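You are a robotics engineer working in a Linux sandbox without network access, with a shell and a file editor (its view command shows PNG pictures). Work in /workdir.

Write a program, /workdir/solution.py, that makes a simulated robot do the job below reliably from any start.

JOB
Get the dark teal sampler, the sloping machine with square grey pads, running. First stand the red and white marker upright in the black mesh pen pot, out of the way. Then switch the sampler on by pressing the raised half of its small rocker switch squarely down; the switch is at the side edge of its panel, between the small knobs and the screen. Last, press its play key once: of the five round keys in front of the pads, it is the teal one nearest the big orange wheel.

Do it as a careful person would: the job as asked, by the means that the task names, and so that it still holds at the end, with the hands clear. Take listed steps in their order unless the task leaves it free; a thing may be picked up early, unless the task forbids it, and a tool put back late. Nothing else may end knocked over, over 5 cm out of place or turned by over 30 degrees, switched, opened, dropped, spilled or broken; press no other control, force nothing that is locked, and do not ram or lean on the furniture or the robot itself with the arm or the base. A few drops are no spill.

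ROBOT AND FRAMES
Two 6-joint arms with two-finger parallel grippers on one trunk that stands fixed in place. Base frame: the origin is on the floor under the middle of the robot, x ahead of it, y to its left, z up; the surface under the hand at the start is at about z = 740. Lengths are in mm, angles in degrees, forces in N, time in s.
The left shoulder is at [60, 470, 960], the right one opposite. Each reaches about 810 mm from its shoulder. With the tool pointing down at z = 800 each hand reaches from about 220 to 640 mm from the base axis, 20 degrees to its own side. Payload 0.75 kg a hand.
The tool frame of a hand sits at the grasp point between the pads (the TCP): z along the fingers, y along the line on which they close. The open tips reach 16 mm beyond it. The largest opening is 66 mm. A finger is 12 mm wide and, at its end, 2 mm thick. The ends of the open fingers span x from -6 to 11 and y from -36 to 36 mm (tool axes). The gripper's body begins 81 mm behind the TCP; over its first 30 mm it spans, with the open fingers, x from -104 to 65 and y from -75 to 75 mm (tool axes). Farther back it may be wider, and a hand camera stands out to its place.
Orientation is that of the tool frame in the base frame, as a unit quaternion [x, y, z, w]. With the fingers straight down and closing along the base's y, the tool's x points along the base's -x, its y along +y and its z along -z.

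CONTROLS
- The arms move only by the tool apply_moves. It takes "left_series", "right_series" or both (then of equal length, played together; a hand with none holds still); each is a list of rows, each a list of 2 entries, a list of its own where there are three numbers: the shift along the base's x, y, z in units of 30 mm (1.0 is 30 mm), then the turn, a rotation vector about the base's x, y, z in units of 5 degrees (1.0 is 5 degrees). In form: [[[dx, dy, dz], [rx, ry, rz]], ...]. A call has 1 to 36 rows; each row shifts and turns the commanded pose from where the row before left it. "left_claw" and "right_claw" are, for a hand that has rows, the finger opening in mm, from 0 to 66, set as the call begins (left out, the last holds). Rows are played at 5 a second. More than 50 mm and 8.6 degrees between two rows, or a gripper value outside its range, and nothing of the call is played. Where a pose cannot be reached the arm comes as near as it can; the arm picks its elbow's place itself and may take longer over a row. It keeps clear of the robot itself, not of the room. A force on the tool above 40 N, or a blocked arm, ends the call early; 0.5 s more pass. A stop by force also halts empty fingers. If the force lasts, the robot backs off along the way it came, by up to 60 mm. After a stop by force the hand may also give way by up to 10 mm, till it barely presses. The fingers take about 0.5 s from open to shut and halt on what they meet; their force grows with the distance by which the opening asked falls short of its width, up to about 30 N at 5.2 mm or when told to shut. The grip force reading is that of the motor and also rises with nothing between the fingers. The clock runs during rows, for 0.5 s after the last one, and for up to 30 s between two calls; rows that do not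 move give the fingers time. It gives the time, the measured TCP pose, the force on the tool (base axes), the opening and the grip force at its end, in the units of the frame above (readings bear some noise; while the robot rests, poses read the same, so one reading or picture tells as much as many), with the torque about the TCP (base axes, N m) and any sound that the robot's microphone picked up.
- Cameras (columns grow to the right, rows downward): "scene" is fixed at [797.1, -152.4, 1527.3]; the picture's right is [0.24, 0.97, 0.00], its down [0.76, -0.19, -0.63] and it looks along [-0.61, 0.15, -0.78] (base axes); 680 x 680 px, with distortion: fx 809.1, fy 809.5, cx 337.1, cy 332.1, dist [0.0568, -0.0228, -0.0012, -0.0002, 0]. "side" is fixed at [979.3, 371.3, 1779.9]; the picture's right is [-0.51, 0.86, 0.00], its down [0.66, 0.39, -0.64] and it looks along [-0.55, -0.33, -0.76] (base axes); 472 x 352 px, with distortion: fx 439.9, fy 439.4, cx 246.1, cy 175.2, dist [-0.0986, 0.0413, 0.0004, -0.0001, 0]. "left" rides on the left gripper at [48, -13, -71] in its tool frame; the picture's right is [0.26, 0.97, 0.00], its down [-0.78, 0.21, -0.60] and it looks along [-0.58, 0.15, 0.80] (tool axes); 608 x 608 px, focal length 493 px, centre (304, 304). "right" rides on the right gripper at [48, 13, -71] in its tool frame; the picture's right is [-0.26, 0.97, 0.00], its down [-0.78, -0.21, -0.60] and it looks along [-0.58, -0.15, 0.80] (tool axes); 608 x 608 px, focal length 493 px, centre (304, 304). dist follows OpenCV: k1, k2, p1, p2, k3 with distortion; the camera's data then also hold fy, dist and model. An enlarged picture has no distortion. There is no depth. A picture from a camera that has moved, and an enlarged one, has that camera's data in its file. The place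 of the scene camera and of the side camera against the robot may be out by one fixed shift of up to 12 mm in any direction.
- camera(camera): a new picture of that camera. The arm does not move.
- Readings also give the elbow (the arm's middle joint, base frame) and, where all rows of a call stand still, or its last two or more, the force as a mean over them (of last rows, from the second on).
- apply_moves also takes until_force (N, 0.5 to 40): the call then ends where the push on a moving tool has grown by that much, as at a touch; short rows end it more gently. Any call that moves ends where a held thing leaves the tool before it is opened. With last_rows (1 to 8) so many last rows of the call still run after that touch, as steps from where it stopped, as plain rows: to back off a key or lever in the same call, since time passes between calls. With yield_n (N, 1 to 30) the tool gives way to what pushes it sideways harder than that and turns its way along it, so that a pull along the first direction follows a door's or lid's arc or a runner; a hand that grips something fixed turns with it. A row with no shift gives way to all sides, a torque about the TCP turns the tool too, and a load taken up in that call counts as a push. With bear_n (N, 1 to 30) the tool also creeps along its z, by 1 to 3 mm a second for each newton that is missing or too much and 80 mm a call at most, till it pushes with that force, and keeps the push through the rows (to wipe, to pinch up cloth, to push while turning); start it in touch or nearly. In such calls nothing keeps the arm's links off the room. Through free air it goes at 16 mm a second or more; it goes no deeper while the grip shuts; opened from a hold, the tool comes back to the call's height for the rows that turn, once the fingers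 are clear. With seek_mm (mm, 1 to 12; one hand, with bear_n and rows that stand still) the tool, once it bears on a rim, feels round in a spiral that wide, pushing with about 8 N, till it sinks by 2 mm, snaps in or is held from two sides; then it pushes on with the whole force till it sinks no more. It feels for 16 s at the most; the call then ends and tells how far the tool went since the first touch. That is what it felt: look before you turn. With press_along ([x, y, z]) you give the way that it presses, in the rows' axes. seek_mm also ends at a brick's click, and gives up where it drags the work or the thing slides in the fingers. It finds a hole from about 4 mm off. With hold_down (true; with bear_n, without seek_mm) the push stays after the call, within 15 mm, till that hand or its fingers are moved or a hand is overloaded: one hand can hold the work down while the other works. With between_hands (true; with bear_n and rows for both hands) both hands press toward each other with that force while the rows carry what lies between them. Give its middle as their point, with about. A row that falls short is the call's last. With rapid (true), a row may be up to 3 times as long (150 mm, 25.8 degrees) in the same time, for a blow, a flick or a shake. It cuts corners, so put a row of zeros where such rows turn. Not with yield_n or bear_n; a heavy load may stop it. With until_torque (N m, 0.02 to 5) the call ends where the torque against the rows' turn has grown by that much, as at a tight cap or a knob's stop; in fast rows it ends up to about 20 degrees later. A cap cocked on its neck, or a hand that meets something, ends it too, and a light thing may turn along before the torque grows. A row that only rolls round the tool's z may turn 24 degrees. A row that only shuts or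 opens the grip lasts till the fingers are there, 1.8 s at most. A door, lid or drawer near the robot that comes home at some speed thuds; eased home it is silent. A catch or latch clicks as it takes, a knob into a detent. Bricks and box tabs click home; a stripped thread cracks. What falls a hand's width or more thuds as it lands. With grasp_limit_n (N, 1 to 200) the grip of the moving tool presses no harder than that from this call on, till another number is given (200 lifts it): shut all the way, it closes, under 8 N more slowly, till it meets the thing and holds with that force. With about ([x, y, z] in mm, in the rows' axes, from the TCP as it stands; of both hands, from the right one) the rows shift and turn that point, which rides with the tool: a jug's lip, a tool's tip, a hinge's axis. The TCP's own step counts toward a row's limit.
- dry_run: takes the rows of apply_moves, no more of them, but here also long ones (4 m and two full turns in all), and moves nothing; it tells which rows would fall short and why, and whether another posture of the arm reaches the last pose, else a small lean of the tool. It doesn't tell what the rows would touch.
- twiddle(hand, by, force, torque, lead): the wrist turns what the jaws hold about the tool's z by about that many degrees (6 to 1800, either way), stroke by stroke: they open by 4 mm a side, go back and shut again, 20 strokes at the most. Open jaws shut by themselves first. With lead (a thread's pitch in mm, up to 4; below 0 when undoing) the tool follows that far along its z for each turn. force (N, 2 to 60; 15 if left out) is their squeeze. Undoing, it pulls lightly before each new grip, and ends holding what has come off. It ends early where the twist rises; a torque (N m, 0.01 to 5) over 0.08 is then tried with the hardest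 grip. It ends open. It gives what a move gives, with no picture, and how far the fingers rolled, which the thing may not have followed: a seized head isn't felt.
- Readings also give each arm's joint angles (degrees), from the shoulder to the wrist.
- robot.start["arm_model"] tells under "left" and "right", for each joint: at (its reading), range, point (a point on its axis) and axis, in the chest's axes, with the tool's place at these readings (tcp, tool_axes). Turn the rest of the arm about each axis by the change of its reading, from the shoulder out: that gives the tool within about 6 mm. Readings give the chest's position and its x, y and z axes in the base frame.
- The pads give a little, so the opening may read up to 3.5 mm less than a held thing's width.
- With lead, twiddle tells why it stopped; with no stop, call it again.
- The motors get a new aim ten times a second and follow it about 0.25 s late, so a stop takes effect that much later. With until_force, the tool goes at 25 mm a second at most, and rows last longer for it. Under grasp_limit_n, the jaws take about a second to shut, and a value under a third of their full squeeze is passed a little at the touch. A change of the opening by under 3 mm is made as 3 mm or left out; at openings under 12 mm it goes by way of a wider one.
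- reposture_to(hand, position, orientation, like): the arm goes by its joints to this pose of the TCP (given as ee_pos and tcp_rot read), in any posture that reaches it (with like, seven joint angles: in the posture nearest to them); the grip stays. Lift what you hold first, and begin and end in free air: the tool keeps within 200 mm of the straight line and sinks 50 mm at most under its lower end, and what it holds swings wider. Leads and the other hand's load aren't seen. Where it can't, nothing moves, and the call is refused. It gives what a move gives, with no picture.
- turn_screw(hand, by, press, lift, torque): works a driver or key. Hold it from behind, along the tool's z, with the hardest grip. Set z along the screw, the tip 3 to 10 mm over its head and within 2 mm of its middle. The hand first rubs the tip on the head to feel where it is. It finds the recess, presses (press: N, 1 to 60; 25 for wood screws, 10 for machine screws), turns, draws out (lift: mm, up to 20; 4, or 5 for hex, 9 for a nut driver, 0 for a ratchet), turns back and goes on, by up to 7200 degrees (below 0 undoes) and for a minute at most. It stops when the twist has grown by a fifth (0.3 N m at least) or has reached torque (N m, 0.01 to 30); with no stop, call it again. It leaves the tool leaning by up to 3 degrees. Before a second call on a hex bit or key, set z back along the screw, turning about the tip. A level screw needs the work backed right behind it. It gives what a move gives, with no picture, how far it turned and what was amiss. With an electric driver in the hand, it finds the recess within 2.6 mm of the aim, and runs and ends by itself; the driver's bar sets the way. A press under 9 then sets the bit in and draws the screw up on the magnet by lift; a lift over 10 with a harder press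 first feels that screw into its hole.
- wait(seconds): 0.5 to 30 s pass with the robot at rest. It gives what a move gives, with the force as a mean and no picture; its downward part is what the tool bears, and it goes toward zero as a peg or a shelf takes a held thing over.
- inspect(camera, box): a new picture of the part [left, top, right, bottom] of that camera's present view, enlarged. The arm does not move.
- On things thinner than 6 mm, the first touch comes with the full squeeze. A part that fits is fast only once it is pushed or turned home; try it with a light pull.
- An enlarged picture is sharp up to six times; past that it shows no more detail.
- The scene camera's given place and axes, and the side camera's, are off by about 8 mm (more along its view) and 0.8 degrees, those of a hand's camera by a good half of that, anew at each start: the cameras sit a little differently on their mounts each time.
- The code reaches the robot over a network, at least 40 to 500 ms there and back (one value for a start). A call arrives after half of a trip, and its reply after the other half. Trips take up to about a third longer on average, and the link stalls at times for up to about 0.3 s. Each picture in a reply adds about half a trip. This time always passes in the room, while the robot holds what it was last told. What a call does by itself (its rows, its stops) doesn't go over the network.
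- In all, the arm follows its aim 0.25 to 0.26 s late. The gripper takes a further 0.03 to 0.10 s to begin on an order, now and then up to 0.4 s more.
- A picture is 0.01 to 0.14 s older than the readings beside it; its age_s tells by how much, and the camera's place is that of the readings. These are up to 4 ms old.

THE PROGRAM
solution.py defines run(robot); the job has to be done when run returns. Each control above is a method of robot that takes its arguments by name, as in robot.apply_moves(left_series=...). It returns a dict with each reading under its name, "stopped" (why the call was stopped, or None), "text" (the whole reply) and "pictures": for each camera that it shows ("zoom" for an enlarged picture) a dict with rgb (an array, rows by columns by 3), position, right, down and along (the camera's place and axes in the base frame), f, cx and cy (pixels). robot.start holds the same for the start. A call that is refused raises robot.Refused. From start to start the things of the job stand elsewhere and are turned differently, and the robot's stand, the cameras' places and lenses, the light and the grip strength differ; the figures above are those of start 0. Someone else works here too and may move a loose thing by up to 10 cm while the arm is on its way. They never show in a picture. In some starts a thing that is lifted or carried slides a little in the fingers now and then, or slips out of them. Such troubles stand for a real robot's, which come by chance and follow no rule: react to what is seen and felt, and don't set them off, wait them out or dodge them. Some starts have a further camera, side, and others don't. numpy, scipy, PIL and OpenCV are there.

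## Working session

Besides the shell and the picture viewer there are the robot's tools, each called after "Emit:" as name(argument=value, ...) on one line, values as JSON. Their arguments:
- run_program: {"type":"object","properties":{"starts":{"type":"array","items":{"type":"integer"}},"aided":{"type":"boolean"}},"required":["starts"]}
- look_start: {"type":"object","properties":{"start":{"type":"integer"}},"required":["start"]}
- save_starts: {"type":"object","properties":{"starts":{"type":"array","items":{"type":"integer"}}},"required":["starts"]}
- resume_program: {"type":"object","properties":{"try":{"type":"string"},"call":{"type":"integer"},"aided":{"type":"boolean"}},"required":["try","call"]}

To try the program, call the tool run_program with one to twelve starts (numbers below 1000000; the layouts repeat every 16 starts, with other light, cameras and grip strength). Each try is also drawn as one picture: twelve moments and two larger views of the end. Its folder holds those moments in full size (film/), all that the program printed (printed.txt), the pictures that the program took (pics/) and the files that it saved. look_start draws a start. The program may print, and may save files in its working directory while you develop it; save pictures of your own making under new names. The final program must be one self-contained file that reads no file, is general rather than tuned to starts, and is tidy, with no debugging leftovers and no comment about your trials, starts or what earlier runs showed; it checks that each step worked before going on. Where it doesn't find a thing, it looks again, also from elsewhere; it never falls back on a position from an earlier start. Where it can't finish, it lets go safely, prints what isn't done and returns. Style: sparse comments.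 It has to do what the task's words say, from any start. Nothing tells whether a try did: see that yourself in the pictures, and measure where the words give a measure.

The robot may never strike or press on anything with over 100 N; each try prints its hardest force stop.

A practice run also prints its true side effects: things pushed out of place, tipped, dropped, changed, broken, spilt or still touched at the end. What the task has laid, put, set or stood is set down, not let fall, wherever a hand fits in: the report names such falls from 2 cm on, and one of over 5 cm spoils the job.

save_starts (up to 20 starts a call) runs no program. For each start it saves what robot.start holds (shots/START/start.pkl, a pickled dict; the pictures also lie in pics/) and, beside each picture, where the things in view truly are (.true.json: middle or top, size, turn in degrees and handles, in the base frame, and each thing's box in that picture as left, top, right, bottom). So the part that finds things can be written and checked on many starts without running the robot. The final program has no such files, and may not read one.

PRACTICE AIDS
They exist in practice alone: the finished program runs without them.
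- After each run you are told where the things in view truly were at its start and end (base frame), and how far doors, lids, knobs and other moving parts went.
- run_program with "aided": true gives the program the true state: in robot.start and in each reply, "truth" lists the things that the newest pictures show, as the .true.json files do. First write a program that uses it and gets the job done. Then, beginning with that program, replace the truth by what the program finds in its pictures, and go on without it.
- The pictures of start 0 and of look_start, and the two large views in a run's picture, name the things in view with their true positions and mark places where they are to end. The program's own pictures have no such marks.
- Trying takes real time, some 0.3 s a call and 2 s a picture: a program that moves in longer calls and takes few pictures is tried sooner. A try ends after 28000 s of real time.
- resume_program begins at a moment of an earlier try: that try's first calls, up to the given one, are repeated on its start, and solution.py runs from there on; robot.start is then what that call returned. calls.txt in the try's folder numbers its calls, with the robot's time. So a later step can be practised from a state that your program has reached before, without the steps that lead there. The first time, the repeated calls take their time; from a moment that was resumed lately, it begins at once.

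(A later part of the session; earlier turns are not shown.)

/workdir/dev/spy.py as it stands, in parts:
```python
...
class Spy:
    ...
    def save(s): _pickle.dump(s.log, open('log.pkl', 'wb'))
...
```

View /workdir/view/s301_switch.png

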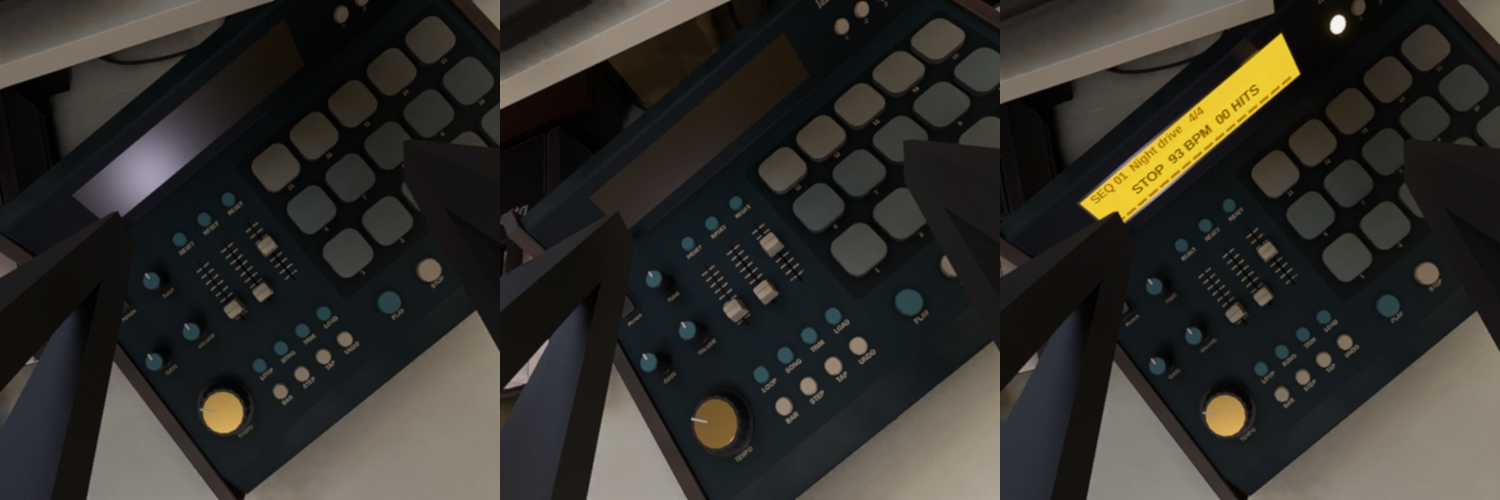

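```bash
cd /workdir && ls -t dev | tr '\n' ' '; echo; ls -t view | tr '\n' ' '; echo; grep -il -E "screen|HITS|pad" dev/*.py dev/*.md dev/*.txt 2>/dev/null; ls runs | sed 's/_start.*//' | uniq -c | awk '{printf "%s:%s ", $2, $1}'
```

```text
src_v7 s9.py s8.py s7.py s6.py spy.py s5.py s4.py s3.py s2.py s1.py src_v6 z3.py z2.py z1.py k6.py src_v5 r1.py k5.py kd.py k4.py kc.py kb.py k3.py final_a.py src_v4 f3.py hv5.py n.sh g3.py f2.py ref.pkl f1.py held.pkl y1.py x3.py src_v3 paths.py t7.py t8.py t6.py lying.pkl t5.py held3.py held2.py held.py lift.py hv4.py x2.py x1.py t4.py src_v2 hv3.py hv2.py hv.py st.py scr.py g2.py src_v1 fr2.py fr3.py fr.py ka.py k2.py k1.py g.py cover.py m2.py m1.py e4.py e3.py e2.py pics.py e1.py lg.py fake.py t3.py t2.py fing.py x4.py lag.py xlib.py err2.py err.py ba.py t1.py panel.py kin.py show.py cam.py truth.py montage.py 
s301_switch.png a.png f1.png f0.png a9.png a0.png m_side_1.png m_side_0.png m_right_1.png m_right_0.png m_left_1.png m_left_0.png m_scene_1.png m_scene_0.png 
dev/f1.py
dev/f2.py
dev/f3.py
dev/final_a.py
dev/held3.py
dev/k6.py
dev/s1.py
dev/scr.py
dev/spy.py
dev/y1.py
002:1 004:1 005:2 006:1 007:1 008:1 009:2 010:2 011:1 012:1 013:1 014:1 015:1 016:1 017:2 018:1 019:2 020:2 021:6 022:5 023:6 024:1 025:4 026:4 027:6 028:1 029:6 030:2 031:4 032:4 033:6 034:8 035:8 036:8 037:4 038:6 039:5 040:4 041:1 042:6 043:12 044:12 045:12 046:1 047:1 048:1 049:4 050:12 051:6 052:12 053:8 054:8 
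```

```bash
cd /workdir && cat dev/scr.py | head -40; echo ------; cat dev/k1.py | head -60; echo ------; cat dev/k6.py | head -50; echo -----; grep -n -i -E "inspect|wait" dev/*.py | head -20
```

```text
def run(robot):
    job = Job(robot)
    job.find_sampler()
    shots = []
    def shot(name):
        arm = job.arms[1]; arm.park()
        v = job.fixed_view('scene'); uv = v.project(job.desk.on_panel(np.array([(x, y, 0) for x in (-170, 90) for y in (20, -370)], float)))
        box = [int(max(uv[:, 0].min(), 0)), int(max(uv[:, 1].min(), 0)), int(min(uv[:, 0].max() + 20, 679)), int(min(uv[:, 1].max(), 679))]
        z = robot.inspect(camera='scene', box=box)['pictures']['zoom']['rgb']
        cv2.imwrite('z_%d_%s.png' % (len(shots), name), np.asarray(z)[..., ::-1]); shots.append(name)
    job.switch_on(); shot('on')
    print(job.press('key', PLAY_KEY, KEY_STYLES, 5).clicks); shot('play1')
    robot.wait(seconds=3); shot('play1b')
    print(job.press('pad', np.array([-90., -210, 6]), KEY_STYLES, 6).clicks); shot('pad')
    print(job.press('key', PLAY_KEY, KEY_STYLES, 5).clicks); shot('play2')
------


def run(robot):
    job = Job(robot)
    job.find_sampler()
    arm = job.arms[1]
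    job.make_way(arm); job.calibrate(arm)
    desk = job.desk; n = desk.axes[:, 2]
    def now(name='play'):
        return [t['now'] for t in SPY.truth if name + ' key' in t['name']]
    for name, key, styles in (('play', PLAY_KEY, KEY_STYLES[:1]), ('play', PLAY_KEY, [(0, 0, 0)]), ('stop', PLAY_KEY - [0, 40, 0], [(0, 0, 0)])):
        _, axes, tip = press_plan(arm, key, styles)
        if axes is None:
            out = unit((desk.on_panel(key) - arm.shoulder) * [1, 1, 0]); axes = frame(-n, -out); tip = FINGER_TIP.mean(0) * [1, 0, 1]; arm.claw = 0.0
        arm.look_at(desk.on_panel(key), 250) if arm.claw else None
        touch = desk.on_panel(key) - axes @ tip
        arm.travel(arm.solve(touch + 50 * n, axes))
        arm.settle(touch + 20 * n, axes, (2.5, 5), n); arm.settle(touch + 5 * n, axes, (1.6, 2.5), n)
        at, turned = arm.pose(); above = (at - touch) @ n; o = []
        def step(h, sense):
            q = arm.invert(at + (h - above) * n, turned, arm.posture)
            q2 = arm.invert(at + (h - above - 1) * n, turned, arm.posture)
            aim = q - arm.errors[:6] + arm.lags(q, arm.sense) + sense * np.eye(6)[1]
            (p, a), (p2, a2) = arm.pose(arm.aim), arm.pose(aim)
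            arm.clicks = 0
            arm.play([[((p2 - p) / 30).tolist(), (rotvec(a2 @ a.T) / (5 * DEG)).tolist()], [[0, 0, 0], [0, 0, 0]]]); arm.aim = aim
            o.append('%.1f:%.1f/%s%s' % (h, (arm.pose()[0] - touch) @ n, now(name), '*' * arm.clicks))
        for h in np.arange(min(above, 3), -7, -0.5): step(h, 0)
        print(name, 'down', *o); o = []
        for h in np.arange(-5, 34, 1.0):
            step(h, 0)
            if now(name) == [0] and (arm.pose()[0] - touch) @ n > 2: break
        print(name, 'up', *o)
        arm.line(touch + 50 * n, axes, free=False)
------


def run(robot):
    import json, builtins
    global LIFT, print
    job = Job(robot)
    job.find_sampler()
    arm = job.arms[1]
    job.make_way(arm); job.calibrate(arm)
    desk = job.desk; n = desk.axes[:, 2]; target = desk.on_panel(PLAY_KEY)
    rng = np.random.default_rng(int(abs(robot.start['left_ee_pos'][0]) * 10) + SEED)
    res = []; lag0, doubt0 = arm.lag.copy(), arm.doubt.copy()
    def pick(x): return x[rng.integers(len(x))]
    job.choose = lambda cost, what: arm
    B = frame(n, target - arm.shoulder)
    _, axes, tip = press_plan(arm, PLAY_KEY, KEY_STYLES)
    tries = [0]
    travel = arm.travel
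    def counted(q): tries[0] += 1; travel(q)
    arm.travel = counted
    print = lambda *a, **k: None if a and a[0] == 'press' else builtins.print(*a, **k)
    for rep in range(REPS):
        if rep % 4 == 0:
            if rep % 12 == 0:
                arm.lag, arm.doubt = lag0.copy(), doubt0.copy(); arm.anchored = False
            arm.travel(pick(arm.viewpoints(desk.on_panel(SCREEN_SIGHT) + rng.normal(size=3) * 20, 330))[0])
        af, depth, LIFT = map(pick, (AF, DEPTH, LIFTS))
        off = np.r_[rng.normal(size=2) * 0.8, rng.normal() * 0.6]
        tries[0] = 0
        try:
            job.press('key', PLAY_KEY + off, KEY_STYLES, depth, af)
        except Unfinished as e:
            builtins.print(rep, e); continue
        d, F, st = arm.clicks, SPY.last['right_force'], not arm.anchored
        p, R = arm.pose(); low = (p + R @ tip - target) @ B
        arm.spring_back()
        p, R = arm.pose()
        res.append(dict(af=af, depth=depth, lift=LIFT, d=d, u=arm.clicks - d, F=(F @ B).tolist(), low=low.tolist(), st=st, rep=rep, tries=tries[0], off=off.tolist(),
                        end=((p + R @ tip - target) @ B).tolist(), lag=(arm.lag / DEG).tolist()))
        del SPY.log[1:]; del NOTES[:]
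        json.dump(res, open('res.json', 'w'))


SEED = 0
AF, DEPTH, LIFTS = [0.22, 0.3, 0.4], [5, 6.5], [4, 7]
REPS = 96
-----
dev/scr.py:11:        z = robot.inspect(camera='scene', box=box)['pictures']['zoom']['rgb']
dev/scr.py:15:    robot.wait(seconds=3); shot('play1b')
dev/spy.py:88:        print('calls', len(SPY.log), 'pics', sum(n in ('camera', 'inspect') for n, a, e in SPY.log), 'cpu %.0f' % (_time.process_time() - t0))
dev/x4.py:15:    x.last=robot.wait(seconds=5); print(np.degrees((K.ik(*x.pose(h),q)[0]-q0)*sg).round(2))
dev/xlib.py:40:        d=s.r.inspect(camera=c,box=box); s.keep(tag,d); return d
```

```bash
cd /workdir && python3 - <<'E'
from PIL import Image
import numpy as np
a=Image.open('runs/054_start308/film/09_126s.png').convert('RGB'); b=Image.open('runs/054_start308/film/11_160s.png').convert('RGB')
print(a.size)
c=Image.open('runs/053_start304/film/09_158s.png').convert('RGB'); d=Image.open('runs/053_start304/film/11_213s.png').convert('RGB')
print(c.size)
w,h=c.size
box=(0,int(.48*h),int(.45*w),int(.86*h))
im=Image.new('RGB',(1500,640))
for i,x in enumerate((c,d)):
    im.paste(x.crop(box).resize((750,640),Image.LANCZOS),(750*i,0))
im.save('view/before_after.png')
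E
```

```text
(640, 400)
(640, 400)
```

View /workdir/view/before_after.png

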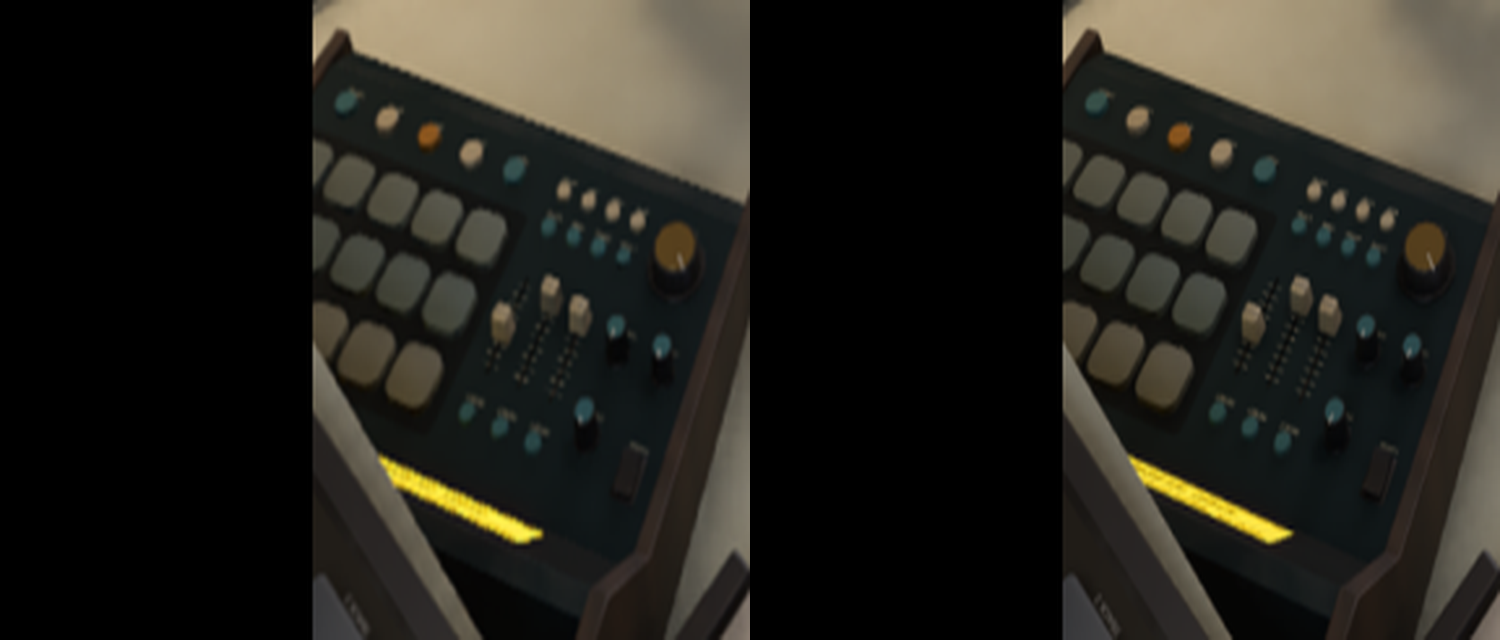

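```bash
cd /workdir && for d in runs/053_* runs/054_*; do cmp -s solution.py $d/solution.py || echo "DIFF $d"; done; grep -n -E "open\(|truth|imwrite|pickle|np\.load|SPY" solution.py; awk 'length>120' solution.py | wc -l
python3 - <<'E'
from PIL import Image, ImageDraw
import glob
ds=sorted(glob.glob('runs/053_*')+glob.glob('runs/054_*'))
im=Image.new('RGB',(1600,1600))
for i,d in enumerate(ds):
    f=Image.open(d+'/film.png').convert('RGB')
    t=Image.open(sorted(glob.glob(d+'/film/*'))[-1]).convert('RGB')
    w,h=t.size
    import numpy as np
    a=np.asarray(t).sum((0,2)); xs=np.nonzero(a>0)[0]
    t=t.crop((xs[0],0,xs[-1],h)).resize((400,400),Image.LANCZOS)
    ImageDraw.Draw(t).text((4,4),d[-3:],fill=(255,255,0))
    im.paste(t,(400*(i%4),400*(i//4)))
im.save('view/ends16.png')
E
ls runs/054_start310/pics | grep png | tr '\n' ' '; echo; ls runs/054_start315/pics | grep png | tr '\n' ' '
```

```text
0
000_left.png 000_right.png 000_scene.png 000_side.png 007_scene.png 008_side.png 012_left.png 016_left.png 019_left.png 022_left.png 024_left.png 027_left.png 029_left.png 032_left.png 035_left.png 038_left.png 047_left.png 051_left.png 058_left.png 064_left.png 067_left.png 079_left.png 084_right.png 087_right.png 089_right.png 093_right.png 095_right.png 
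000_left.png 000_right.png 000_scene.png 000_side.png 006_scene.png 007_side.png 010_left.png 013_left.png 017_left.png 020_left.png 022_left.png 025_left.png 027_left.png 031_left.png 033_left.png 039_left.png 041_left.png 044_left.png 046_left.png 048_left.png 058_left.png 062_left.png 069_left.png 071_left.png 082_left.png 087_right.png 090_right.png 092_right.png 096_right.png 099_right.png 
```

View /workdir/view/ends16.png

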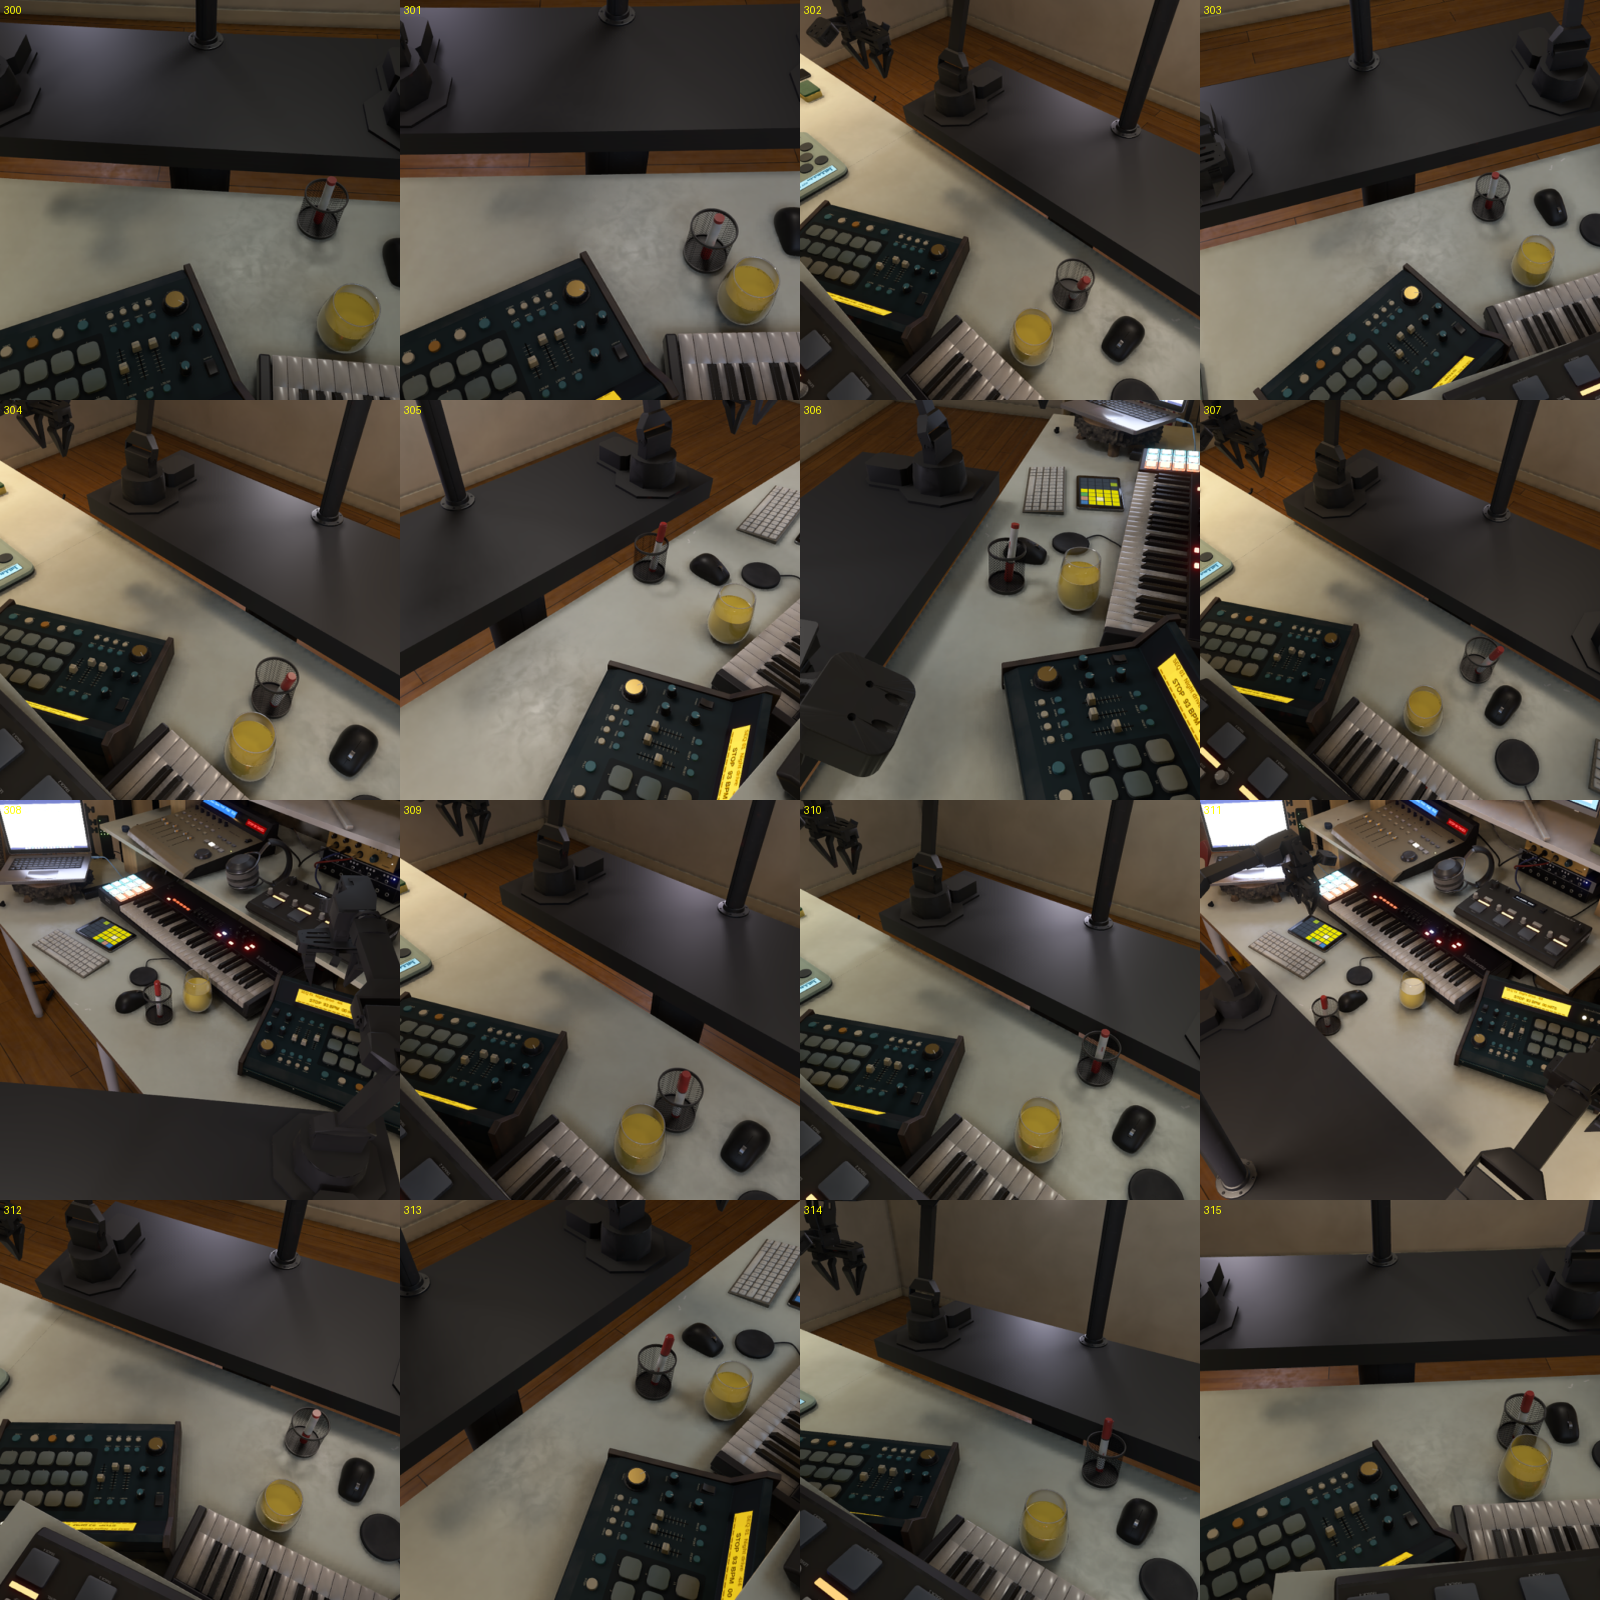

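```bash
cd /workdir && python3 - <<'E'
from PIL import Image, ImageDraw
import glob
rows=[('runs/054_start310',slice(-11,-6)),('runs/054_start315',slice(-18,-12)),('runs/053_start302',None),('runs/054_start312',None)]
im=Image.new('RGB',(1800,1200))
for r,(d,s) in enumerate(rows):
    p=[f for f in sorted(glob.glob(d+'/pics/*.png')) if not f.split('/')[-1].startswith('000') and ('left' in f or 'right' in f)]
    print(d,[f.split('/')[-1][:5] for f in p])
    sel={0:p[9:15],1:p[6:12],2:p[6:12],3:p[7:13]}[r]
    for i,f in enumerate(sel):
        t=Image.open(f).convert('RGB').resize((300,300),Image.LANCZOS)
        ImageDraw.Draw(t).text((4,4),d[-3:]+' '+f.split('/')[-1],fill=(255,255,0))
        im.paste(t,(300*i,300*r))
im.save('view/extra.png')
E
sed -n 33,56p runs/054_start310/calls.txt | tr '\n' ';'
```

```text
runs/054_start310 ['012_l', '016_l', '019_l', '022_l', '024_l', '027_l', '029_l', '032_l', '035_l', '038_l', '047_l', '051_l', '058_l', '064_l', '067_l', '079_l', '084_r', '087_r', '089_r', '093_r', '095_r']
runs/054_start315 ['010_l', '013_l', '017_l', '020_l', '022_l', '025_l', '027_l', '031_l', '033_l', '039_l', '041_l', '044_l', '046_l', '048_l', '058_l', '062_l', '069_l', '071_l', '082_l', '087_r', '090_r', '092_r', '096_r', '099_r']
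runs/053_start302 ['011_l', '015_l', '019_l', '022_l', '025_l', '027_l', '030_l', '033_l', '038_l', '041_l', '043_l', '045_l', '053_l', '056_l', '063_l', '065_l', '071_r', '073_r', '076_r', '080_r', '083_r', '096_r']
runs/054_start312 ['011_l', '015_l', '018_l', '023_l', '026_l', '028_l', '031_l', '034_l', '036_l', '039_l', '041_l', '044_l', '055_l', '057_l', '061_l', '068_l', '070_l', '083_l', '088_r', '091_r', '093_r', '097_r', '099_r', '102_r']
33 90.4 s apply_moves;34 98.7 s apply_moves;35 101.5 s apply_moves;36 101.9 s camera;37 111.8 s apply_moves;38 114.7 s apply_moves;39 115.0 s camera;40 123.3 s apply_moves;41 126.4 s apply_moves;42 127.8 s apply_moves;43 130.1 s apply_moves;44 130.5 s camera;45 133.6 s apply_moves;46 135.4 s apply_moves;47 137.4 s apply_moves;48 141.6 s apply_moves;49 142.0 s camera;50 148.9 s apply_moves;51 149.2 s camera;52 157.8 s apply_moves;53 159.1 s apply_moves;54 160.3 s apply_moves;55 161.6 s apply_moves;56 165.4 s apply_moves;
```

View /workdir/view/extra.png

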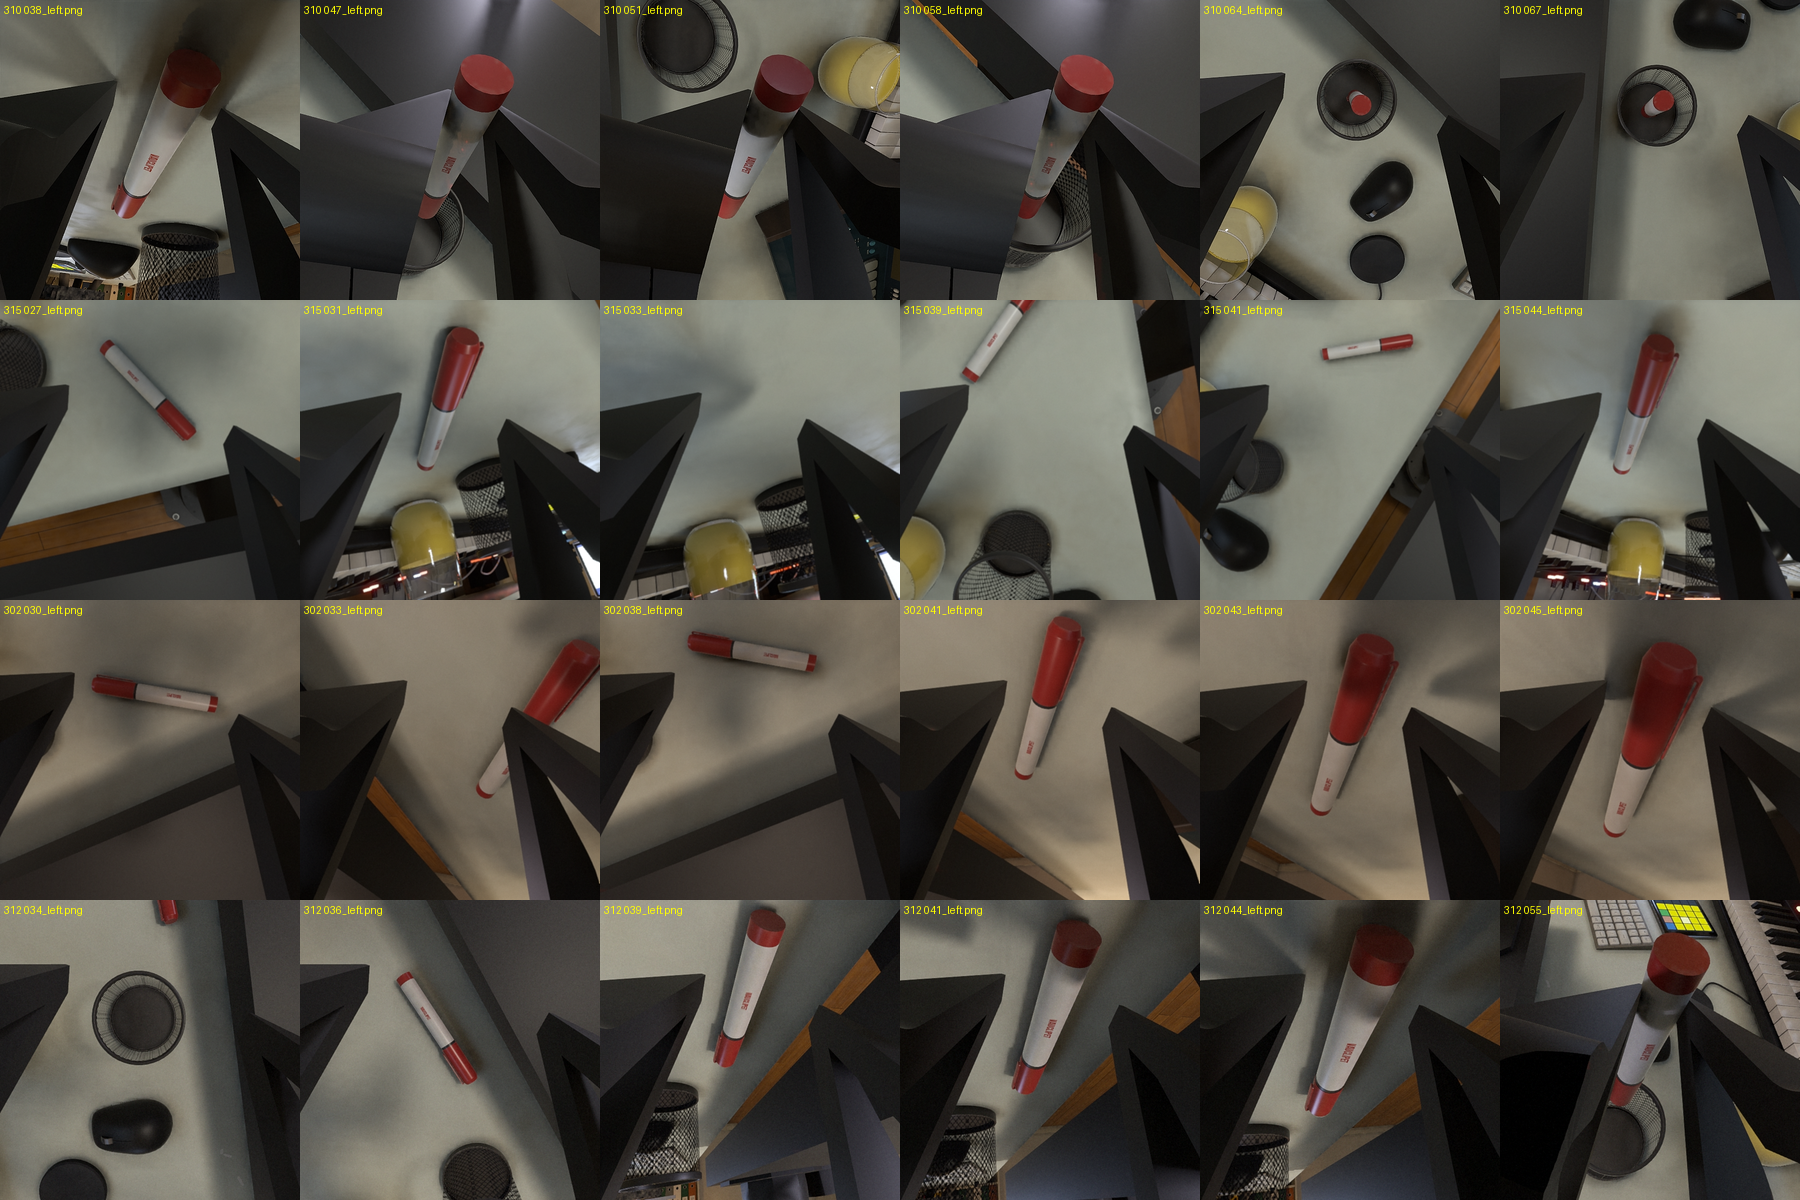

